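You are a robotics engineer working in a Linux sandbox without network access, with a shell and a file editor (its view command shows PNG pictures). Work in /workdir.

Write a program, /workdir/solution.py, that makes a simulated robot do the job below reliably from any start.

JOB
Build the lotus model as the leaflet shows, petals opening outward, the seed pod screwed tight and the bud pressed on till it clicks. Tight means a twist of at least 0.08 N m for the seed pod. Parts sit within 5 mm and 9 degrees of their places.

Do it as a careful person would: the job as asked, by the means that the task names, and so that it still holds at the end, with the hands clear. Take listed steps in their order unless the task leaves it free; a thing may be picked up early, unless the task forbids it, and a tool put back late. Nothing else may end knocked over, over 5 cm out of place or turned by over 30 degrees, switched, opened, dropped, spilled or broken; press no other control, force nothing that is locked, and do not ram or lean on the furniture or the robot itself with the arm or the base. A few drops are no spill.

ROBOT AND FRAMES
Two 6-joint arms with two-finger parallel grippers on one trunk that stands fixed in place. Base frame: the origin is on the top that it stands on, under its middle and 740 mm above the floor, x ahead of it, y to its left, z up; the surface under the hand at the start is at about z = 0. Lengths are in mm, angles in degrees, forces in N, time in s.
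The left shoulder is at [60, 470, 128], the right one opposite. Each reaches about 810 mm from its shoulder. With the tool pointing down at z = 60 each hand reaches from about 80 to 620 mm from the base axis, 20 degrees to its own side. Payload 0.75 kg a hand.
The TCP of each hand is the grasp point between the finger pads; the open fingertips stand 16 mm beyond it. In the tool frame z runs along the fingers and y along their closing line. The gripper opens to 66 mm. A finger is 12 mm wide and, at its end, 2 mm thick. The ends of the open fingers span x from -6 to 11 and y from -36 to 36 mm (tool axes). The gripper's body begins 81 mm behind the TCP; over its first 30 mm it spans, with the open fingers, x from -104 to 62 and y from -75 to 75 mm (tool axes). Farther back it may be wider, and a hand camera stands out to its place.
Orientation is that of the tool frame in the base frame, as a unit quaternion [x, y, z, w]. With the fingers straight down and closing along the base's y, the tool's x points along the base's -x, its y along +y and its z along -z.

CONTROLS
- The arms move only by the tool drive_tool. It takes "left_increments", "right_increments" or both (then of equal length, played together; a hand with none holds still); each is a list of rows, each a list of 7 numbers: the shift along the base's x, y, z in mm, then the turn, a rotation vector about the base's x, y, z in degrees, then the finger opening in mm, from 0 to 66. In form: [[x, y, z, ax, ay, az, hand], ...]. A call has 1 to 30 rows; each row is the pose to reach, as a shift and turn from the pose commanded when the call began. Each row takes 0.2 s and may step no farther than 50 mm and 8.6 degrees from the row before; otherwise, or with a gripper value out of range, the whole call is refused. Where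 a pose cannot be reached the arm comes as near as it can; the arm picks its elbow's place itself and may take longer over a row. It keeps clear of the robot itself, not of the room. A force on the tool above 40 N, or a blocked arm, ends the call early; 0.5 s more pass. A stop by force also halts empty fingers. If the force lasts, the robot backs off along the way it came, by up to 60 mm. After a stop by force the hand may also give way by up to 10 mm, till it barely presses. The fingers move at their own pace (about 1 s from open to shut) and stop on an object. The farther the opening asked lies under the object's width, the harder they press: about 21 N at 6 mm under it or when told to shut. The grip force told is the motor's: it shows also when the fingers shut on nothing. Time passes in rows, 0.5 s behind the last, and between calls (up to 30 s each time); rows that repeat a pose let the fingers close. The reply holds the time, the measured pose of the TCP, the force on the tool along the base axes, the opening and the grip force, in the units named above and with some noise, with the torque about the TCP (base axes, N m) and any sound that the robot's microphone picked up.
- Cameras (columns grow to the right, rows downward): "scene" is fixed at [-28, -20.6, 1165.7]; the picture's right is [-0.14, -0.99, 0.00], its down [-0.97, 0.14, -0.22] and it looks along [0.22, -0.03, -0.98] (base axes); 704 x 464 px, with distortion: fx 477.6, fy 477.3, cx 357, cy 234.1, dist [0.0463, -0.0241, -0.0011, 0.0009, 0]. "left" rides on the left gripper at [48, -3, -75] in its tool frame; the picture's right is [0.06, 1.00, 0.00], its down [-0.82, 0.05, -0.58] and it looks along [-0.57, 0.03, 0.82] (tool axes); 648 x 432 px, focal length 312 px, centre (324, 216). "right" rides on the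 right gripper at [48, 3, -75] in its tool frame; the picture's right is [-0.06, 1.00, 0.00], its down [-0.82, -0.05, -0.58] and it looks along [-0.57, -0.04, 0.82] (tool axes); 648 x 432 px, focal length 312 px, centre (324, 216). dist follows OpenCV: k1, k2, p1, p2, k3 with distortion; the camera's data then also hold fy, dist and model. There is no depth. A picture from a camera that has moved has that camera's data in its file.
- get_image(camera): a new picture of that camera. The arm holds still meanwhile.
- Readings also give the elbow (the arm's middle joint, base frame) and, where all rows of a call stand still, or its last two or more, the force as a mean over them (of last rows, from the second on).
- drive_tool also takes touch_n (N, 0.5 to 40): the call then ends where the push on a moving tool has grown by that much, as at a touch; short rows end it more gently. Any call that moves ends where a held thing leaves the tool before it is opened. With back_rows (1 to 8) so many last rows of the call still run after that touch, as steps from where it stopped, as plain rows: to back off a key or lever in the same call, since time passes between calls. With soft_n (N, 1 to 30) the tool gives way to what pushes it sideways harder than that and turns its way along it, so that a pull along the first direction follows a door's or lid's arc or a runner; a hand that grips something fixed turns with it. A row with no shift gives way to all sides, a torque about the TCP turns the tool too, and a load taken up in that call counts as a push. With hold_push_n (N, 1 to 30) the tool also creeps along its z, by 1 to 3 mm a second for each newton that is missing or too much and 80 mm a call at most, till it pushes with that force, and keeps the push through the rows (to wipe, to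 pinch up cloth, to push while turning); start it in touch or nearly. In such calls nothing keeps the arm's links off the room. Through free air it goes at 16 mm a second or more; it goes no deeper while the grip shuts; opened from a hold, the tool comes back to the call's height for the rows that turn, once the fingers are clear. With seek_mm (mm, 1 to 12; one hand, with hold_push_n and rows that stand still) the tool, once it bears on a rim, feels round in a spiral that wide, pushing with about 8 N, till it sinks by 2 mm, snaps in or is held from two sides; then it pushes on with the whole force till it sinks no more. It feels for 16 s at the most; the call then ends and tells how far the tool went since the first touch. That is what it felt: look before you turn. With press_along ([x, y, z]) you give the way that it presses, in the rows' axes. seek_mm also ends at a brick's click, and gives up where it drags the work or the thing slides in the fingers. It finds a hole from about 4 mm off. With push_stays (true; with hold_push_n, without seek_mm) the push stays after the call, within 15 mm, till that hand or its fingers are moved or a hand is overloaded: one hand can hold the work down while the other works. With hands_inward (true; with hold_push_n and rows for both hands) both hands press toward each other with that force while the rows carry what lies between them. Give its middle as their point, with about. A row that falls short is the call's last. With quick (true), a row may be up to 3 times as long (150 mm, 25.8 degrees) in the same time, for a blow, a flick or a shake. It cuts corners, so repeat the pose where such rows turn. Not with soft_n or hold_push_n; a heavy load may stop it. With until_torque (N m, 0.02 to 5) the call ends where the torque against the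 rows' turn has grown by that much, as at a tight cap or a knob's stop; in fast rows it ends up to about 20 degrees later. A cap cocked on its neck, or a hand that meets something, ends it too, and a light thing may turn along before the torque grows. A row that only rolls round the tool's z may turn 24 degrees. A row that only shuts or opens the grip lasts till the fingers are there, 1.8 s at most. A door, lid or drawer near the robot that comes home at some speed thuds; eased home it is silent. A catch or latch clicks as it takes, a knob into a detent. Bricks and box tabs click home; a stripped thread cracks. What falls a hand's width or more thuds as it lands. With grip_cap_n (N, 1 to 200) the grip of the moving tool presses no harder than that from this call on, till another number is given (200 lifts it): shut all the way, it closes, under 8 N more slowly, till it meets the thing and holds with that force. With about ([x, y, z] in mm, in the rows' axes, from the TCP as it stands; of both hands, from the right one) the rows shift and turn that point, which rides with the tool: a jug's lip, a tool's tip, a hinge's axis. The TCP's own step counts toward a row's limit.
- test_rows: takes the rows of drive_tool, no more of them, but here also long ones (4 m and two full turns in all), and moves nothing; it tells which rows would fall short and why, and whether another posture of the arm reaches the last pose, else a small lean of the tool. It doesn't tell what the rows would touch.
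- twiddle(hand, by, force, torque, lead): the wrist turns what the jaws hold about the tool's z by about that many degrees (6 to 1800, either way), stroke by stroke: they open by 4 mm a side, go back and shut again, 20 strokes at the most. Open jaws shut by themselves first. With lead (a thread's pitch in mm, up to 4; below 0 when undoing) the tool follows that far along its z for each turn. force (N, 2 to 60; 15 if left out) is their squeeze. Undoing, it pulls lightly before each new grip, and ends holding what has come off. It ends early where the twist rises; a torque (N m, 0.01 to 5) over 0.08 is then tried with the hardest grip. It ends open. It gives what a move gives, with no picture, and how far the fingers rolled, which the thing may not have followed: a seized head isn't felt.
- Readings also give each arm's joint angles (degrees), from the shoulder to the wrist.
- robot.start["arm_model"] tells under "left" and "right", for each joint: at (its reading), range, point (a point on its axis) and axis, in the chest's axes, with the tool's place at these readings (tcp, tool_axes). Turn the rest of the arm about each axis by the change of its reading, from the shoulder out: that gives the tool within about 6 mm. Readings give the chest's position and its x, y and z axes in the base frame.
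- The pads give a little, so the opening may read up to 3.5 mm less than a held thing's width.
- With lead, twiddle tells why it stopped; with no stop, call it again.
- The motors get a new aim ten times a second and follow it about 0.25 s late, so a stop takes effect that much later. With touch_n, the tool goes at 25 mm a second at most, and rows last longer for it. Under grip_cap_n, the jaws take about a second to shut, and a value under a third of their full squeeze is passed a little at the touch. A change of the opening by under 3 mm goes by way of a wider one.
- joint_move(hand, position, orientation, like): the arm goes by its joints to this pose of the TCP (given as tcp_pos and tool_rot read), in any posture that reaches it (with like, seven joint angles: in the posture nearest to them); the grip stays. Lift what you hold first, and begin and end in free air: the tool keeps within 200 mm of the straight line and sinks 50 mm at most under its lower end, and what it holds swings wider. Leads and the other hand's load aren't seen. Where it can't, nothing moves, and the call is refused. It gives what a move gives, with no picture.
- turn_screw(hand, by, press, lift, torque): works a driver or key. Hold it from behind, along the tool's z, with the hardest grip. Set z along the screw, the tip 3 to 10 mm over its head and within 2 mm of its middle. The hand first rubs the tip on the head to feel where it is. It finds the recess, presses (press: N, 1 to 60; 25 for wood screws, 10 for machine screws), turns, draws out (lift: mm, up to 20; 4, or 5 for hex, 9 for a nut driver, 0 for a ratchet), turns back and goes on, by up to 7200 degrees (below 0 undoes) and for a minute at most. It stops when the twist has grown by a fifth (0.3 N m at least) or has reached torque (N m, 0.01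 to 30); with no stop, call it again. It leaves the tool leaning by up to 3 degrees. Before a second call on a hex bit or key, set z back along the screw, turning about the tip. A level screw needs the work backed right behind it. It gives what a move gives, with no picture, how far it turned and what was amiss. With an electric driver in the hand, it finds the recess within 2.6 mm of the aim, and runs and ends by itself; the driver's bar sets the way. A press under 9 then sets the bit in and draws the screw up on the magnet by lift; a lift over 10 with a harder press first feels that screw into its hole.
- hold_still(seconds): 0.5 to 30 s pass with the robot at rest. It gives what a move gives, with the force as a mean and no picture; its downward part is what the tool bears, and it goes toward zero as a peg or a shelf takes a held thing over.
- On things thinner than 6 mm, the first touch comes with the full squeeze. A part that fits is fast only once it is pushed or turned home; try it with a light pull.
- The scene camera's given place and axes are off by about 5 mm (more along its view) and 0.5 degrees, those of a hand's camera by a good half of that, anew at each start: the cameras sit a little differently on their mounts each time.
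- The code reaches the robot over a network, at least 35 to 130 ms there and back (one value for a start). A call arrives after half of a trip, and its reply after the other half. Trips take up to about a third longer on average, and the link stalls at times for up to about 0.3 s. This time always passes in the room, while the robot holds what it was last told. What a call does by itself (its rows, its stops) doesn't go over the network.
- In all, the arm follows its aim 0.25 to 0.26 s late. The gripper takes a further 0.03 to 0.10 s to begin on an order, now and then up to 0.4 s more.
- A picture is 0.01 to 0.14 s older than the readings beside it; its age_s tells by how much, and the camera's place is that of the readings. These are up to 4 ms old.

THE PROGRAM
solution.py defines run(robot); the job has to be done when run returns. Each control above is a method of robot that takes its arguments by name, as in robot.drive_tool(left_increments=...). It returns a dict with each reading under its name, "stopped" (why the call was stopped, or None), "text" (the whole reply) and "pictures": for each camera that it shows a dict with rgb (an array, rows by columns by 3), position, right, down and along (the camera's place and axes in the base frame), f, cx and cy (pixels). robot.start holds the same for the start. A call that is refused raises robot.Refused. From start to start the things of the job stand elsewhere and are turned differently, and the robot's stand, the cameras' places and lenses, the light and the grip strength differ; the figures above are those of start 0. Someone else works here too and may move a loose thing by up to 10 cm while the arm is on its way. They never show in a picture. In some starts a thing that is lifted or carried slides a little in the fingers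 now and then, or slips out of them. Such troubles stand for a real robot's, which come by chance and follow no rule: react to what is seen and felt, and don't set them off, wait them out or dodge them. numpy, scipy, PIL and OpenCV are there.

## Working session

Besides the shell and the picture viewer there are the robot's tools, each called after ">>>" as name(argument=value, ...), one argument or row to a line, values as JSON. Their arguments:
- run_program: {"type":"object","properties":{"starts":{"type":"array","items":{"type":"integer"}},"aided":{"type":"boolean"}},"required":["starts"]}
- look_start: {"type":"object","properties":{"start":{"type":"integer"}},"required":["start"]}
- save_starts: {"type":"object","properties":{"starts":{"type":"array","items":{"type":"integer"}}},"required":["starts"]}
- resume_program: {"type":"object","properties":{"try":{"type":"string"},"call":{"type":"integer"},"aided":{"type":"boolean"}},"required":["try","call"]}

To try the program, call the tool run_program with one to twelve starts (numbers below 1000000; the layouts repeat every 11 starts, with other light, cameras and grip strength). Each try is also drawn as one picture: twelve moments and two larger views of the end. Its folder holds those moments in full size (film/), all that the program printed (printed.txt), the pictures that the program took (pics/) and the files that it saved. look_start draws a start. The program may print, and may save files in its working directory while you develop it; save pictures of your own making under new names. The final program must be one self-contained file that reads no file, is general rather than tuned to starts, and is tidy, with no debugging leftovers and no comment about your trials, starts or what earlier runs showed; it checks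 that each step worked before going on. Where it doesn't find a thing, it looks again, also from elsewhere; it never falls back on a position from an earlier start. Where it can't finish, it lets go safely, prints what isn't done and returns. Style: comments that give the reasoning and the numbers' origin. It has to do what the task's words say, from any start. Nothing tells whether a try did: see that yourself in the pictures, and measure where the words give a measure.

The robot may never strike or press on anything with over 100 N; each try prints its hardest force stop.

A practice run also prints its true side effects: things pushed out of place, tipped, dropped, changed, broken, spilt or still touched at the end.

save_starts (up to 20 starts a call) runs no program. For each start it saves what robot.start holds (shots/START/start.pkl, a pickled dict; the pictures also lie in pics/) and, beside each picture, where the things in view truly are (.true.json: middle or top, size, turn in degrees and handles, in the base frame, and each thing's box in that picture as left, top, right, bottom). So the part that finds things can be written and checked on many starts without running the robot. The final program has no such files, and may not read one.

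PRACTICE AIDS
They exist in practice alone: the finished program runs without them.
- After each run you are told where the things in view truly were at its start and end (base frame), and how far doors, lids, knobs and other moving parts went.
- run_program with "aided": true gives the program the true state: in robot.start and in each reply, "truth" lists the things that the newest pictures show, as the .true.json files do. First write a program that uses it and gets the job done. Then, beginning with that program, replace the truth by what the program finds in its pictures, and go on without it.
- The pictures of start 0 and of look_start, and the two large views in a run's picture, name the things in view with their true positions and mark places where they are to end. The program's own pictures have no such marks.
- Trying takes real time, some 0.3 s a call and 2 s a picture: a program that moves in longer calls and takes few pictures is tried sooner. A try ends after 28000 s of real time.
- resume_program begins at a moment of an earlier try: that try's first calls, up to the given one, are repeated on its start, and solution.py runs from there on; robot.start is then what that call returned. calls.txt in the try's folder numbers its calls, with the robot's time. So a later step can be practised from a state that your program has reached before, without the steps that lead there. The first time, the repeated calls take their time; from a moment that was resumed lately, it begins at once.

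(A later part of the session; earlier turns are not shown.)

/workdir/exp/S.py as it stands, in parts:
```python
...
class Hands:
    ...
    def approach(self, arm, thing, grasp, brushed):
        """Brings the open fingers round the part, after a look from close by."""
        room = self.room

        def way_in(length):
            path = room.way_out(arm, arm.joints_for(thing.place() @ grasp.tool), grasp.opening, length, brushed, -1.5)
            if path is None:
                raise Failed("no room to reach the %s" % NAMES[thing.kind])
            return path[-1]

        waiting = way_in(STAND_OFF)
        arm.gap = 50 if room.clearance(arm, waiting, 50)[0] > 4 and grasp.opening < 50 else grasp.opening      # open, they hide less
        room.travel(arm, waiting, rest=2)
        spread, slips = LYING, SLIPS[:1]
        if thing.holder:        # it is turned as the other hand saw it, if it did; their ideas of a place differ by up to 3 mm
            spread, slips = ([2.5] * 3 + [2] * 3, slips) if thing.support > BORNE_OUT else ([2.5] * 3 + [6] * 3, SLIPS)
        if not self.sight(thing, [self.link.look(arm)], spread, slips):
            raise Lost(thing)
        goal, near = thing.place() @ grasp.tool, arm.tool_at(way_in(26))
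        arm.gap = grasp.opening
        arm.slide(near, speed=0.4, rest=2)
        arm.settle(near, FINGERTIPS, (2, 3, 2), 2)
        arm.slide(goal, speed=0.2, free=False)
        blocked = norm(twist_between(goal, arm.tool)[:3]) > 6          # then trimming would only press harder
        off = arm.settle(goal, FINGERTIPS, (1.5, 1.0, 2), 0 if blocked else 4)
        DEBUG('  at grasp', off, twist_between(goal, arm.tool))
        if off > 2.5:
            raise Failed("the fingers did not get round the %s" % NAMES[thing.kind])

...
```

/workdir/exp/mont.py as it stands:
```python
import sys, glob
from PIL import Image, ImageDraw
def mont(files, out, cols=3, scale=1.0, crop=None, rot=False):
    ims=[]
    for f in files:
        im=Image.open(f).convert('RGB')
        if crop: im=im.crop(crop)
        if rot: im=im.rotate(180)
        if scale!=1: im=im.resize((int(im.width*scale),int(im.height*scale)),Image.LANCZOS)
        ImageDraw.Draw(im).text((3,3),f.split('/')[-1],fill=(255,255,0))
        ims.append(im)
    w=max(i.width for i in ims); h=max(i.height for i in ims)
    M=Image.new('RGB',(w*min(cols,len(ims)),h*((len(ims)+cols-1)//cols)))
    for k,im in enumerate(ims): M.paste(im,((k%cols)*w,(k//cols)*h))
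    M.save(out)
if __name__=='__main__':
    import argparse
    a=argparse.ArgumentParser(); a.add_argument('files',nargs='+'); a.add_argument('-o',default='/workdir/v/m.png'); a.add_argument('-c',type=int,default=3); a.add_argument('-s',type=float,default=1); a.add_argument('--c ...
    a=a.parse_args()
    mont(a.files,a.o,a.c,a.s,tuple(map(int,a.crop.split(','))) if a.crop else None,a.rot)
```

>>> run_program(
  starts=[55,56,68,65,63],
)

```text
start 55: the program ran to its end; ended at 2935 s after 1665 calls; force stops 0; side effects: none; picture: runs/018_start55/film.png
truly, at the start (base frame, mm): blue pond base middle [216.0, -109.0, 13.0], turned 16.0 degrees; flower stem middle [363.0, 83.0, 70.0], turned -90.0 degrees; large petal middle [179.0, 48.0, 7.0], turned 43.0 degrees; large petal middle [496.0, 258.0, 3.0], turned -68.0 degrees; large petal middle [315.0, 163.0, 25.0], turned -19.0 degrees; large petal middle [420.0, 359.0, 3.0], turned 1.0 degrees; large petal middle [55.0, 322.0, 3.0], turned 43.0 degrees; large petal middle [149.0, 143.0, 3.0], turned 65.0 degrees; small petal middle [394.0, -452.0, 10.0], turned -171.0 degrees; small petal middle [450.0, -350.0, 3.0], turned 29.0 degrees; small petal middle [226.0, -535.0, 5.0], turned 142.0 degrees; small petal middle [292.0, -498.0, 19.0], turned -112.0 degrees; small petal middle [282.0, -593.0, 3.0], turned -42.0 degrees; small petal middle [356.0, -573.0, 3.0], turned 142.0 degrees; yellow stamen ring middle [300.0, -332.0, 20.0], turned 25.0 degrees; bud stalk middle [391.0, -395.0, 84.0], turned -90.0 degrees
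truly, at the end (base frame, mm): blue pond base middle [216.0, -109.0, 13.0], turned 16.0 degrees; flower stem middle [185.0, -107.0, 64.0], turned 136.0 degrees; large petal middle [201.0, -166.0, 115.0], turned -74.0 degrees; large petal middle [227.0, -67.0, 118.0], turned 46.0 degrees; large petal middle [143.0, -151.0, 116.0], turned -134.0 degrees; large petal middle [242.0, -124.0, 116.0], turned -14.0 degrees; large petal middle [-77.0, 371.0, 3.0], turned 139.0 degrees; large petal middle [127.0, -95.0, 118.0], turned 166.0 degrees; small petal middle [394.0, -452.0, 10.0], turned -171.0 degrees; small petal middle [450.0, -350.0, 3.0], turned 29.0 degrees; small petal middle [226.0, -535.0, 5.0], turned 142.0 degrees; small petal middle [292.0, -498.0, 19.0], turned -112.0 degrees; small petal middle [282.0, -593.0, 3.0], turned -42.0 degrees; small petal middle [356.0, -573.0, 3.0], turned 142.0 degrees; yellow stamen ring middle [300.0, -332.0, 20.0], turned 25.0 degrees; bud stalk middle [391.0, -395.0, 84.0], turned -90.0 degrees
Stopped: the large petal was not found.
Not done: not mounted: large petal (1); not mounted: small petal (6).

start 56: the program ran to its end; ended at 2019 s after 1164 calls; force stops 0; side effects: none; picture: runs/018_start56/film.png
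truly, at the start (base frame, mm): blue pond base middle [315.0, 46.0, 13.0], turned -89.0 degrees; flower stem middle [415.0, 285.0, 66.0], turned -96.0 degrees; large petal middle [357.0, 527.0, 7.0], turned -68.0 degrees; large petal middle [368.0, 402.0, 25.0], turned 37.0 degrees; large petal middle [188.0, 388.0, 3.0], turned -119.0 degrees; large petal middle [552.0, 416.0, 3.0], turned -69.0 degrees; large petal middle [209.0, 496.0, 6.0], turned -29.0 degrees; large petal middle [123.0, 35.0, 3.0], turned -4.0 degrees; small petal middle [464.0, -369.0, 10.0], turned 138.0 degrees; small petal middle [482.0, -39.0, 3.0], turned -34.0 degrees; small petal middle [326.0, -440.0, 3.0], turned -34.0 degrees; small petal middle [477.0, -198.0, 9.0], turned 154.0 degrees; small petal middle [425.0, -138.0, 32.0], turned 157.0 degrees; small petal middle [395.0, -241.0, 18.0], turned -102.0 degrees; yellow stamen ring middle [166.0, -320.0, 12.0], turned 25.0 degrees; bud stalk middle [441.0, -245.0, 84.0], turned -90.0 degrees
truly, at the end (base frame, mm): blue pond base middle [315.0, 46.0, 13.0], turned -89.0 degrees; flower stem middle [326.0, 77.0, 64.0], turned 91.0 degrees; large petal middle [295.0, 127.0, 117.0], turned 121.0 degrees; large petal middle [357.0, 26.0, 117.0], turned -59.0 degrees; large petal middle [354.0, 129.0, 117.0], turned 61.0 degrees; large petal middle [385.0, 78.0, 117.0], turned 1.0 degrees; large petal middle [297.0, 24.0, 117.0], turned -119.0 degrees; large petal middle [266.0, 74.0, 117.0], turned -179.0 degrees; small petal middle [325.0, 110.0, 124.0], turned 91.0 degrees; small petal middle [355.0, 61.0, 124.0], turned -29.0 degrees; small petal middle [297.0, 59.0, 124.0], turned -149.0 degrees; small petal middle [325.0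, 43.0, 124.0], turned -89.0 degrees; small petal middle [296.0, 92.0, 124.0], turned 151.0 degrees; small petal middle [354.0, 94.0, 124.0], turned 31.0 degrees; yellow stamen ring middle [166.0, -320.0, 12.0], turned 25.0 degrees; bud stalk middle [441.0, -245.0, 84.0], turned -90.0 degrees
The lotus is built.

start 68: the program ran to its end; ended at 1666 s after 962 calls; force stops 0; side effects: none; picture: runs/018_start68/film.png
truly, at the start (base frame, mm): blue pond base middle [307.0, -27.0, 13.0], turned -90.0 degrees; flower stem middle [183.0, -22.0, 58.0], turned -92.0 degrees; large petal middle [177.0, 359.0, 3.0], turned -17.0 degrees; large petal middle [287.0, 116.0, 11.0], turned -115.0 degrees; large petal middle [124.0, 161.0, 3.0], turned -10.0 degrees; large petal middle [432.0, 385.0, 11.0], turned 118.0 degrees; large petal middle [480.0, 97.0, 3.0], turned 93.0 degrees; large petal middle [164.0, 284.0, 3.0], turned -166.0 degrees; small petal middle [341.0, -516.0, 3.0], turned 82.0 degrees; small petal middle [288.0, -189.0, 11.0], turned -81.0 degrees; small petal middle [206.0, -460.0, 3.0], turned 85.0 degrees; small petal middle [278.0, -494.0, 3.0], turned -4.0 degrees; small petal middle [399.0, -358.0, 11.0], turned 87.0 degrees; small petal middle [492.0, -396.0, 7.0], turned -176.0 degrees; yellow stamen ring middle [98.0, -210.0, 12.0], turned -4.0 degrees; bud stalk middle [441.0, -345.0, 84.0], turned -90.0 degrees
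truly, at the end (base frame, mm): blue pond base middle [307.0, -27.0, 13.0], turned -90.0 degrees; flower stem middle [319.0, 3.0, 64.0], turned 150.0 degrees; large petal middle [289.0, 55.0, 117.0], turned 120.0 degrees; large petal middle [348.0, -49.0, 117.0], turned -60.0 degrees; large petal middle [349.0, 55.0, 117.0], turned 60.0 degrees; large petal middle [289.0, -48.0, 117.0], turned -120.0 degrees; large petal middle [260.0, 3.0, 117.0], turned 180.0 degrees; large petal middle [379.0, 3.0, 117.0], turned 0.0 degrees; small petal middle [290.0, 20.0, 124.0], turned 150.0 degrees; small petal middle [348.0, 20.0, 124.0], turned 30.0 degrees; small petal middle [318.0, -30.0, 124.0], turned -90.0 degrees; small petal middle [348.0, -13.0, 124.0], turned -30.0 degrees; small petal middle [289.0, -12.0, 124.0], turned -150.0 degrees; small petal middle [319.0, 36.0, 124.0], turned 90.0 degrees; yellow stamen ring middle [98.0, -210.0, 12.0], turned -4.0 degrees; bud stalk middle [441.0, -345.0, 84.0], turned -90.0 degrees
The lotus is built.

start 65: the program ran to its end; ended at 3222 s after 1876 calls; force stops 0; side effects: none; picture: runs/018_start65/film.png
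truly, at the start (base frame, mm): blue pond base middle [355.0, 0.0, 13.0], turned -87.0 degrees; flower stem middle [368.0, 186.0, 66.0], turned -172.0 degrees; large petal middle [592.0, 357.0, 3.0], turned 114.0 degrees; large petal middle [221.0, 47.0, 3.0], turned 99.0 degrees; large petal middle [487.0, 518.0, 3.0], turned 159.0 degrees; large petal middle [471.0, 360.0, 9.0], turned 125.0 degrees; large petal middle [263.0, 154.0, 11.0], turned -122.0 degrees; small petal middle [321.0, -280.0, 13.0], turned 112.0 degrees; small petal middle [183.0, -160.0, 3.0], turned 66.0 degrees; small petal middle [446.0, -465.0, 3.0], turned -85.0 degrees; small petal middle [490.0, -56.0, 3.0], turned 143.0 degrees; small petal middle [295.0, -223.0, 11.0], turned -134.0 degrees; small petal middle [212.0, -227.0, 7.0], turned 2.0 degrees; yellow stamen ring middle [188.0, -327.0, 12.0], turned -77.0 degrees; bud stalk middle [441.0, -295.0, 84.0], turned -90.0 degrees; round lotus leaf middle [411.0, -177.0, 45.0], turned -90.0 degrees
truly, at the end (base frame, mm): blue pond base middle [355.0, 0.0, 13.0], turned -87.0 degrees; flower stem middle [366.0, 31.0, 64.0], turned 93.0 degrees; large petal middle [713.0, 409.0, 3.0], turned 49.0 degrees; large petal middle [393.0, 84.0, 117.0], turned 63.0 degrees; large petal middle [306.0, 27.0, 117.0], turned -177.0 degrees; large petal middle [332.0, 80.0, 117.0], turned 123.0 degrees; large petal middle [339.0, -22.0, 117.0], turned -117.0 degrees; large petal middle [397.0, -19.0, 117.0], turned -57.0 degrees; small petal middle [321.0, -280.0, 13.0], turned 112.0 degrees; small petal middle [183.0, -160.0, 3.0], turned 66.0 degrees; small petal middle [446.0, -465.0, 3.0], turned -85.0 degrees; small petal middle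 [490.0, -56.0, 3.0], turned 143.0 degrees; small petal middle [295.0, -223.0, 11.0], turned -134.0 degrees; small petal middle [212.0, -227.0, 7.0], turned 2.0 degrees; yellow stamen ring middle [188.0, -327.0, 12.0], turned -77.0 degrees; bud stalk middle [441.0, -295.0, 84.0], turned -90.0 degrees
Stopped: the large petal was not found.
Not done: not mounted: large petal (1); not mounted: small petal (6).

start 63: the program ran to its end; ended at 2352 s after 1315 calls; force stops 0; side effects: none; picture: runs/018_start63/film.png
truly, at the start (base frame, mm): blue pond base middle [375.0, 59.0, 13.0], turned -19.0 degrees; flower stem middle [454.0, 504.0, 58.0], turned -89.0 degrees; large petal middle [341.0, 593.0, 3.0], turned -58.0 degrees; large petal middle [300.0, 386.0, 41.0], turned 0.0 degrees; large petal middle [330.0, 277.0, 11.0], turned -85.0 degrees; large petal middle [197.0, 283.0, 3.0], turned -127.0 degrees; large petal middle [202.0, 376.0, 3.0], turned -154.0 degrees; large petal middle [459.0, 222.0, 9.0], turned -135.0 degrees; small petal middle [203.0, 68.0, 3.0], turned -23.0 degrees; small petal middle [211.0, -286.0, 3.0], turned -55.0 degrees; small petal middle [402.0, -94.0, 12.0], turned -26.0 degrees; small petal middle [387.0, -396.0, 8.0], turned 72.0 degrees; small petal middle [393.0, -291.0, 19.0], turned 105.0 degrees; yellow stamen ring middle [593.0, -286.0, 12.0], turned -87.0 degrees; bud stalk middle [441.0, -245.0, 84.0], turned -90.0 degrees; round lotus leaf middle [190.0, -77.0, 33.0], turned -98.0 degrees
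truly, at the end (base frame, mm): blue pond base middle [375.0, 59.0, 13.0], turned -19.0 degrees; flower stem middle [351.0, 80.0, 64.0], turned -139.0 degrees; large petal middle [312.0, 125.0, 117.0], turned 131.0 degrees; large petal middle [331.0, 24.0, 117.0], turned -109.0 degrees; large petal middle [389.0, 35.0, 117.0], turned -49.0 degrees; large petal middle [409.0, 92.0, 117.0], turned 11.0 degrees; large petal middle [370.0, 136.0, 117.0], turned 71.0 degrees; large petal middle [292.0, 69.0, 117.0], turned -169.0 degrees; small petal middle [357.0, 48.0, 124.0], turned -79.0 degrees; small petal middle [376.0, 102.0, 124.0], turned 41.0 degrees; small petal middle [344.0, 113.0, 124.0], turned 101.0 degrees; small petal middle [319.0, 91.0, 124.0], turned 161.0 degrees; small petal middle [325.0, 59.0, 124.0], turned -139.0 degrees; small petal middle [383.0, 71.0, 124.0], turned -19.0 degrees; yellow stamen ring middle [593.0, -286.0, 12.0], turned -87.0 degrees; bud stalk middle [440.0, -255.0, 84.0], turned -91.0 degrees
The lotus is built.
```

```bash
cd /workdir; for s in 55 65 56 68 63; do echo "== $s"; grep -E "TROUBLE|push|plan |gripped (rim|tab)|failed|Trace|Error" runs/018_start$s/log.txt | grep -v -E "round|was not found" | sed 's/where=.*//; s/brushed=0//; s/TROUBLE/!!/; s/the fingers did not//; s/; the commanded.*//' | awk '{$2="";print}' | tr -d '.' | sed -E 's/cost=.*//; s/gripped.*opening=/g/; s/ width.*//' | awk '/ g[0-9]+$/{printf " %s",$NF;next}{printf "\n%s",substr($0,1,110)}'; echo; done
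```

```text
== 55

137  push left [149 141 2] [-15 -25 0] 
154  pushed [-15 -25 0] [ -8 -21 0] []
154  plan left [178 46 7] rim 040 -1 1 0 0  g29
197  plan left [314 162 25] tab 1 0 1 5 -18 0  g82
242  push left [ 54 320 3] [ 27 -47 0] 
248  !! a move was cut short (out of reach)
264  plan left [419 358 3] rim 055 -1 -1 0 0  g26
308  push left [ 54 320 3] [ 27 -47 0] 
330  pushed [ 27 -47 0] [ 30 -25 -0] []
330  plan left [141 120 3] rim 055 1 1 0 32  g44
338  !! a move was cut short (stopped in row 4 (left hand): the held thing left the tool
353  plan left [187 92 7] rim 040 -1 1 0 0  g27
399  plan left [494 258 3] tab 1 0 1 2 18 0  g84
455  plan left [ 84 294 3] rim 055 -1 -1 0 32  g46
465  !! a move was cut short (stopped in row 4 (left hand): the held thing left the tool
== 65

214  push left [589 359 2] [-25 14 0] 
233  pushed [-25 14 0] [-19 4 0] ['small']
233  plan left [220 47 3] rim 055 1 1 0 32  g00
241  !! close on the large petal
257  plan left [262 154 10] rim 040 -1 1 0 32  g55
310  plan left [223 77 1] tab 1 0 1 2 18 0  g82
329  !! the large petal is not where it was
350  plan left [188 94 2] tab 1 0 1 2 18 0  g81
410  push left [295 364 11] [ 0 54 0] 
428  pushed [ 0 54 0] [12 38 -1] []
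428  plan left [468 361 8] rim 040 -1 1 0 32  g47
471  push left [307 402 10] [ 0 79 0] 
488  pushed [ 0 79 0] [11 58 -2] []
488  plan left [483 519 2] rim 055 -1 -1 0 32  g56
496  !! a move was cut short (stopped in row 3 (left hand): the held thing left the tool
510  plan left [502 460 2] rim 055 -1 -1 0 32  g00
518  !! close on the large petal
533  plan left [318 460 8] rim 055 1 -1 0 32  g45
542  !! a move was cut short (stopped in row 4 (left hand): the held thing left the tool
556  plan left [516 273 2] rim 040 -1 1 15 32  g43
602  plan left [302 465 8] tab 1 -15 1 2 18 0 
602  !! no free way for the right arm
607  plan left [302 465 8] tab 1 -15 1 2 18 0  g87
688  plan left [570 363 2] rim 055 1 1 0 32  g44
697  !! a move was cut short (stopped in row 3 (left hand): the held thing left the tool
== 56

210  push left [216 497 6] [15 25 0] 
228  pushed [15 25 0] [18 20 1] []
228  plan right [130 35 3] rim 055 -1 -1 15 32  g42
275  plan left [376 403 24] tab -1 -15 1 5 18 0  g83
319  push left [364 528 6] [25 14 0] 
338  pushed [25 14 0] [23 8 -1] []
338  plan left [234 517 7] rim 040 1 1 0 32  g63
384  push left [388 537 5] [29 0 0] 
403  pushed [29 0 0] [23 4 -3] []
403  plan left [195 388 3] rim 055 1 1 0 32  g64
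462  plan left [411 541 2] tab 1 0 1 2 18 0  g82
524  plan left [559 417 1] rim 055 -1 1 0 32  g40
533  !! a move was cut short (stopped in row 3 (left hand): the held thing left the tool
547  plan left [611 484 1] rim 040 -1 1 -15 32  g35
555  !! a move was cut short (stopped in row 6 (left hand): the held thing left the tool
570  plan left [603 498 1] rim 040 1 -1 15 32  g01
577  !! close on the large petal
592  plan left [597 476 1] rim 070 1 -1 15 32  g01
600  !! close on the large petal
615  plan left [583 456 1] rim 040 1 -1 15 32  g00
623  !! close on the large petal
639  plan left [520 394 2] rim 040 -1 -1 -15 32  g01
646  !! close on the large petal
661  plan left [533 394 2] rim 040 -1 1 15 32  g51
668  !! a move was cut short (stopped in row 4 (left hand): the held thing left the tool
682  plan left [579 401 1] rim 055 -1 -1 0 32  g49
690  !! a move was cut short (stopped in row 3 (left hand): the held thing left the tool
704  plan left [668 442 1] rim 055 -1 -1 -15 32  g40
764  push right [ 403 -240 17] [ 0 29 0] 
784  pushed [ 0 29 0] [ 6 16 -6] []
784  plan right [ 472 -369 9] rim 040 1 1 30 32  g35
828  plan right [ 433 -138 31] tab 1 -15 1 5 0 22  g78
875  push right [ 335 -440 2] [25 14 0] 
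892  pushed [25 14 0] [20 14 0] []
892  plan right [ 354 -426 3] rim 040 1 -1 15 32 
915  plan right [ 354 -426 2] tab 1 -15 1 2 0 0  g78
971  push right [ 409 -224 10] [ 0 29 0] 
990  pushed [ 0 29 0] [ 2 10 0] []
990  plan right [ 411 -214 11] rim 040 1 -1 15 32  g40
1047  plan right [ 485 -198 8] tab -1 -30 1 5 0 -22  g82
1094  plan right [490 -39 2] across 055 22 1 -30 1 5 
== 68

73  !! the leaf is not where it was
167  push left [128 162 3] [-14 25 0] 
185  pushed [-14 25 0] [-7 24 -0] []
185  plan left [291 118 12] rim 055 -1 1 0 32  g46
227  plan left [483 101 5] tab 1 -45 1 5 18 0 
248  plan left [490 100 4] tab -1 -45 1 2 18 0  g89
291  push left [167 285 4] [ -0 -29 0] 
310  pushed [ -0 -29 0] [ 4 -27 -0] []
310  plan right [121 186 3] rim 055 -1 -1 0 32  g39
355  push left [170 258 3] [ 15 -25 0] 
372  pushed [ 15 -25 0] [ 12 -22 0] []
372  plan left [434 388 12] rim 070 -1 1 0 32  g48
417  plan left [183 236 3] tab 1 -30 1 2 18 0  g84
466  plan left [179 360 4] rim 040 -1 1 -15 32  g68
514  push right [ 212 -457 4] [ 0 79 0] 
535  pushed [ 0 79 0] [ 6 74 -0] []
535  plan right [ 498 -392 9] rim 040 1 1 0 32  g42
579  plan right [ 348 -512 5] tab 1 -15 1 2 0 22  g79
624  push right [ 405 -354 13] [ 0 79 0] 
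642  pushed [ 0 79 0] [12 64 -0] []
642  plan right [ 293 -186 13] rim 040 -1 -1 -15 32  g41
685  push right [ 219 -383 4] [-14 25 0] 
703  pushed [-14 25 0] [-15 11 -0] []
703  plan right [ 285 -491 4] rim 040 -1 1 -15 32 
728  plan right [ 285 -490 5] rim 040 -1 1 -15 32  g01
740  !! close on the small petal
756  plan right [ 285 -490 5] rim 040 -1 -1 30 32 
779  plan right [ 418 -290 13] across 055 0 1 0 1 3 
825  plan right [ 203 -372 4] tab 1 -15 1 2 -18 0  g83
888  plan right [ 285 -490 4] tab 1 -30 1 5 0 0  g82
== 63

144  push left [296 388 41] [ -0 -29 0] 
161  pushed [ -0 -29 0] [ -2 -11 0] []
161  plan left [326 279 11] rim 055 -1 1 0 32  g46
169  !! a move was cut short (stopped in row 4 (left hand): the held thing left the tool
184  plan left [331 271 11] rim 055 1 1 0 32  g60
192  !! a move was cut short (stopped in row 4 (left hand): the held thing left the tool
206  plan left [300 260 11] rim 055 -1 1 0 32  g02
213  !! close on the large petal
229  plan left [455 225 9] rim 040 -1 -1 -30 32  g00
237  !! close on the large petal
252  plan left [462 216 10] rim 055 -1 -1 -15 32  g39
260  !! a move was cut short (stopped in row 4 (left hand): the held thing left the tool
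274  plan left [498 213 3] rim 055 -1 1 15 32  g39
281  !! a move was cut short (stopped in row 4 (left hand): the held thing left the tool
295  plan left [321 275 11] rim 070 1 -1 -15 32  g49
307  !! a move was cut short (stopped in row 4 (left hand): the held thing left the tool
321  plan left [299 246 10] rim 055 -1 1 -15 32  g57
333  !! the large petal is not where it was
348  plan left [489 248 3] tab 1 0 1 2 -18 0  g84
401  push left [197 378 3] [-15 -25 0] 
421  pushed [-15 -25 0] [131 134 5] []
421  plan left [329 512 9] tab 1 -30 1 5 18 0  g77
467  plan left [293 377 41] rim 055 -1 1 0 0  g27
522  push left [192 358 3] [-25 14 0] 
540  pushed [-25 14 0] [-17 17 -0] []
540  plan left [336 595 3] rim 055 1 -1 0 32 
547  !! a move was cut short (stopped in row 2 (left hand): the held thing left the tool
563  plan left [292 594 3] rim 055 1 -1 0 32  g58
571  !! a move was cut short (stopped in row 3 (left hand): the held thing left the tool
585  plan left [126 618 3] rim 040 -1 1 0 32  g64
631  plan left [175 375 3] tab 1 -30 1 2 18 0  g80
695  plan left [193 285 3] rim 055 1 1 0 32  g54
704  !! a move was cut short (stopped in row 3 (left hand): the held thing left the tool
718  plan left [146 355 3] rim 055 1 1 0 32  g65
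777  push right [ 390 -288 17] [ -0 -54 0] 
795  pushed [ -0 -54 0] [ 20 -27 -7] []
795  plan right [ 384 -393 6] rim 055 -1 -1 -15 32 
798  !! the small petal is not where it was
813  plan left [200 69 3] rim 040 -1 1 -15 32 
838  plan right [ 410 -315 10] rim 040 -1 1 -15 32 
863  plan right [200 69 3] rim 040 -1 -1 15 32 
890  plan right [ 410 -315 10] rim 040 -1 -1 -15 32 
917  plan right [200 69 3] rim 040 -1 1 15 32 
942  plan right [ 410 -315 10] rim 040 -1 -1 15 32 
967  plan right [ 366 -447 2] across 055 0 1 -15 1 5 
1010  plan right [399 -91 11] tab 1 -15 1 2 0 22  g94
1055  push left [200 69 3] [-25 14 0] 
1073  pushed [-25 14 0] [-13 8 -0] []
1073  plan right [ 209 -285 2] across 045 0 -1 -15 1 5 
1117  push left [187 78 3] [-29 0 0] 
1136  pushed [-29 0 0] [-10 -4 0] []
1136  plan right [ 270 -399 1] across 055 -22 -1 45 1 3 
1196  push right [ 410 -315 10] [ -0 -54 0] 
1213  plan left [177 74 3] tab 1 -15 1 2 0 22  g74
1257  plan right [ 410 -353 10] tab 1 -15 1 2 0 0  g78
```

```bash
cd /workdir && f() { awk -v a=$2 -v b=$3 '$1>=a && $1<=b' runs/018_start$1/log.txt | sed 's/np.float64//g' | grep -v -E "calib|^ \[|^  +[0-9]+ +[0-9]+ +[0-9]+ | tray " | cut -c1-${4:-170}; echo; }; f 68 71 92 260 | head -7; f 65 310 329 | tail -6; f 63 1196 1213 | head -6; f 68 227 240 | tail -3
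```

```text
  71   122 found; missing []
  71   122 plan right [ 442. -250.   44.] round 0 0 0 cost=0.0 brushed=0
  72   155    reply drive_tool None {'heard': 'thud'}
  73   155   sight leaf [(0.05)] moved=[ 0.7 -0.9  0.2 -0.6 -2.2  2.7]
  73   155 TROUBLE the leaf is not where it was where=pick:1922 < take_up:2385 < take_up:2644 < mount:2396 < build:2440
  87   177 found; missing []
  87   177 plan right [ 487. -224.   33.] round 1 -105 0 cost=7.78 brushed=0
 323   563   sight large [(0.31), (0.36), (0.24), (0.1), (0.2), (0.18), (0.33), (0.24), (0.32), (0.25), (0.02), (0.21)] moved=[-3.7 -0.6 -2.  -2.2  4.3  0.9]
 323   563 next left fit=inf relay=6.55 grasp=flat -1 0 at=[ 220. -100.  150.]
 326   568   sight large [(0.2), (0.13), (0.28), (0.08), (0.24), (0.1), (0.19), (0.18), (0.3), (0.22), (0.09), (0.14)] moved=[-2.9  0.  -0.7 13.8  3.3  1.7]
 329   574   sight large [(0.35), (0.17), (0.33), (0.2), (0.15), (0.24), (0.22), (0.31), (0.23), (0.34), (0.12), (0.17)] moved=[-3.2  2.5 -3.8  3.5  3.  -4.2]
 329   574 TROUBLE the large petal is not where it was where=approach:1892 < hand_over:1945 < mount:2403 < build:2440

1196  2133   watch 0.55 0.71 0.60 foot=[ 0.94  0.31 -0.13] held=[-1.5 -0.6 -0.3 -0.8 -2.5  1.4] base=[ 0.4  0.7 -0.2 -0. ] shift=[-0.  -0.5  0.2]
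1196  2133   sits small 0.55 120 [ 0.94  0.31 -0.13] [2.57 0.57 1.4 ]
1196  2133 push right [ 410. -315.   10.] [ -0. -54.   0.] cost=5.72 lean=40.0
1199  2145   sight small [(0.91)] moved=[-2.6 -8.7 -0.3  0.2  0.3 -1.2]
1201  2149   at grasp 0.4 [-0.58 -0.06  0.03  0.    0.2  -0.04]
1213  2174 found; missing []
 233   420   at grasp 6.56 [ 0.89  0.07  6.53 -0.47 -0.41  0.07]
 233   420 TROUBLE the fingers did not get round the large petal where=pick:1922 < take_up:2385 < take_up:2644 < mount:2396 < build:2440
```

```bash
cd /workdir && ls runs/018_start65/dv | grep -E "^03[123]"; python3 exp/mont.py $(ls -v runs/018_start65/dv/03[12]* | tail -4) -o v/m.png -c 2 -s 0.45;  awk '$1>=310 && $1<=323' runs/018_start65/log.txt | sed 's/np.float64//g' | cut -c1-150 | grep -v -E "calib|^ \[|^  +[0-9]+ +[0-9]+ +[0-9]+ | tray "
```

```text
0310_inspect_large_0_l.jpg
0313_sight_large_l.jpg
0323_sight_large_l.jpg
0326_sight_large_l.jpg
0329_sight_large_r.jpg
 310   542 inspect base 0.74 0.78
 310   542   sits large 0.82 198 [-0.71  0.29  0.24] [2.76 4.17 0.14]
 310   542 found; missing ['small']
 310   542 plan left [223.  77.   1.] tab 1 0 1 2 18 0 cost=-2.71 brushed=0
 313   551   sight large [(0.71)] moved=[ 1.6 -0.4 -0.1 -0.7 -0.1  0.1]
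 319   559   at grasp 2.03 [-0.98 -1.4   2.12  0.15  0.7  -0.72]
 321   561   gripped tab 1 0 1 2 18 0 opening=8.2 width=8.85
 323   563   sight large [(0.31), (0.36), (0.24), (0.1), (0.2), (0.18), (0.33), (0.24), (0.32), (0.25), (0.02), (0.21)] moved=[-3.7 -0.6 -2.  -2.2  4.
 323   563 next left fit=inf relay=6.55 grasp=flat -1 0 at=[ 220. -100.  150.]
```

View /workdir/v/m.png

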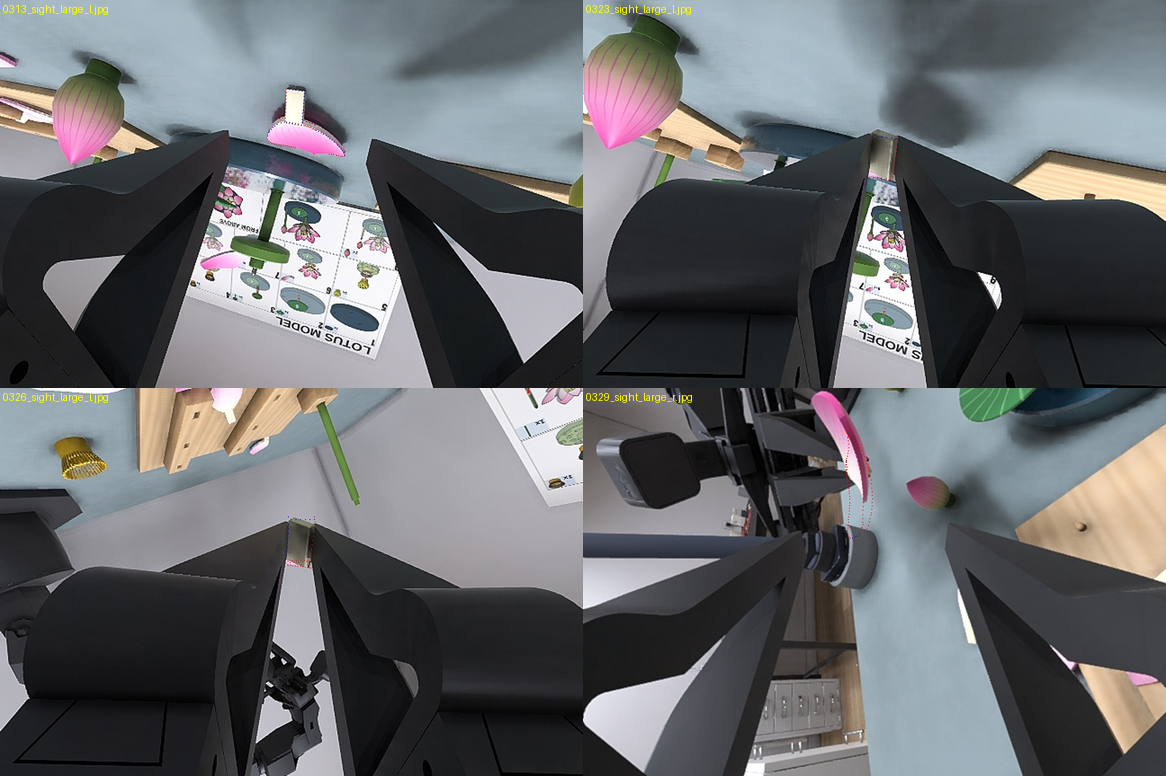

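```bash
cd /workdir; ls; ls src exp; wc -l src/*
```

```text
build.py
dev.py
exp
pics
runs
shots
solution.py
src
start0
v
exp:
S.py
an1.py
an10.py
an11.py
an12.py
an13.py
an14.py
an15.py
an16.py
an17.py
an2.py
an3.py
an4.py
an5.py
an6.py
an7.py
an8.py
an9.py
c1.py
c2.py
c3.py
calls.py
col.py
d1.py
d2.py
d3.py
d4.py
d5.py
d6.py
design.py
dry.py
e1.py
e10.py
e11.py
e2.py
e3.py
e4.py
e5.py
e6.py
e7.py
e8.py
e9.py
ed.py
full.py
g0.py
g1.py
g2.py
g3.py
g4.py
gs.py
h0.py
h1.py
hard.py
hard2.py
insp.py
k1.py
k10.py
k2.py
k3.py
k4.py
k5.py
k6.py
k7.py
k8.py
k9.py
kin.py
lib0.py
m1.py
m10.py
m11.py
m12.py
m13.py
m14.py
m2.py
m3.py
m4.py
m5.py
m6.py
m7.py
m8.py
m9.py
meas.py
mont.py
p.py
p0.py
petal.pkl
px.py
rim.py
sfm.py
sol013.py
sol014.py
sol016.py
sol017.py
sol018.py
st.py
t.py
t1.py
v1.py
v2.py

src:
00_head.py
10_geometry.py
20_arm.py
30_calib.py
40_shape.py
45_parts.py
50_seeing.py
55_finding.py
60_room.py
70_grasps.py
75_plan.py
80_hands.py
90_job.py
    27 src/00_head.py
    84 src/10_geometry.py
   314 src/20_arm.py
   219 src/30_calib.py
   114 src/40_shape.py
   102 src/45_parts.py
   231 src/50_seeing.py
   179 src/55_finding.py
   251 src/60_room.py
   107 src/70_grasps.py
   200 src/75_plan.py
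   394 src/80_hands.py
   256 src/90_job.py
  2478 total
```

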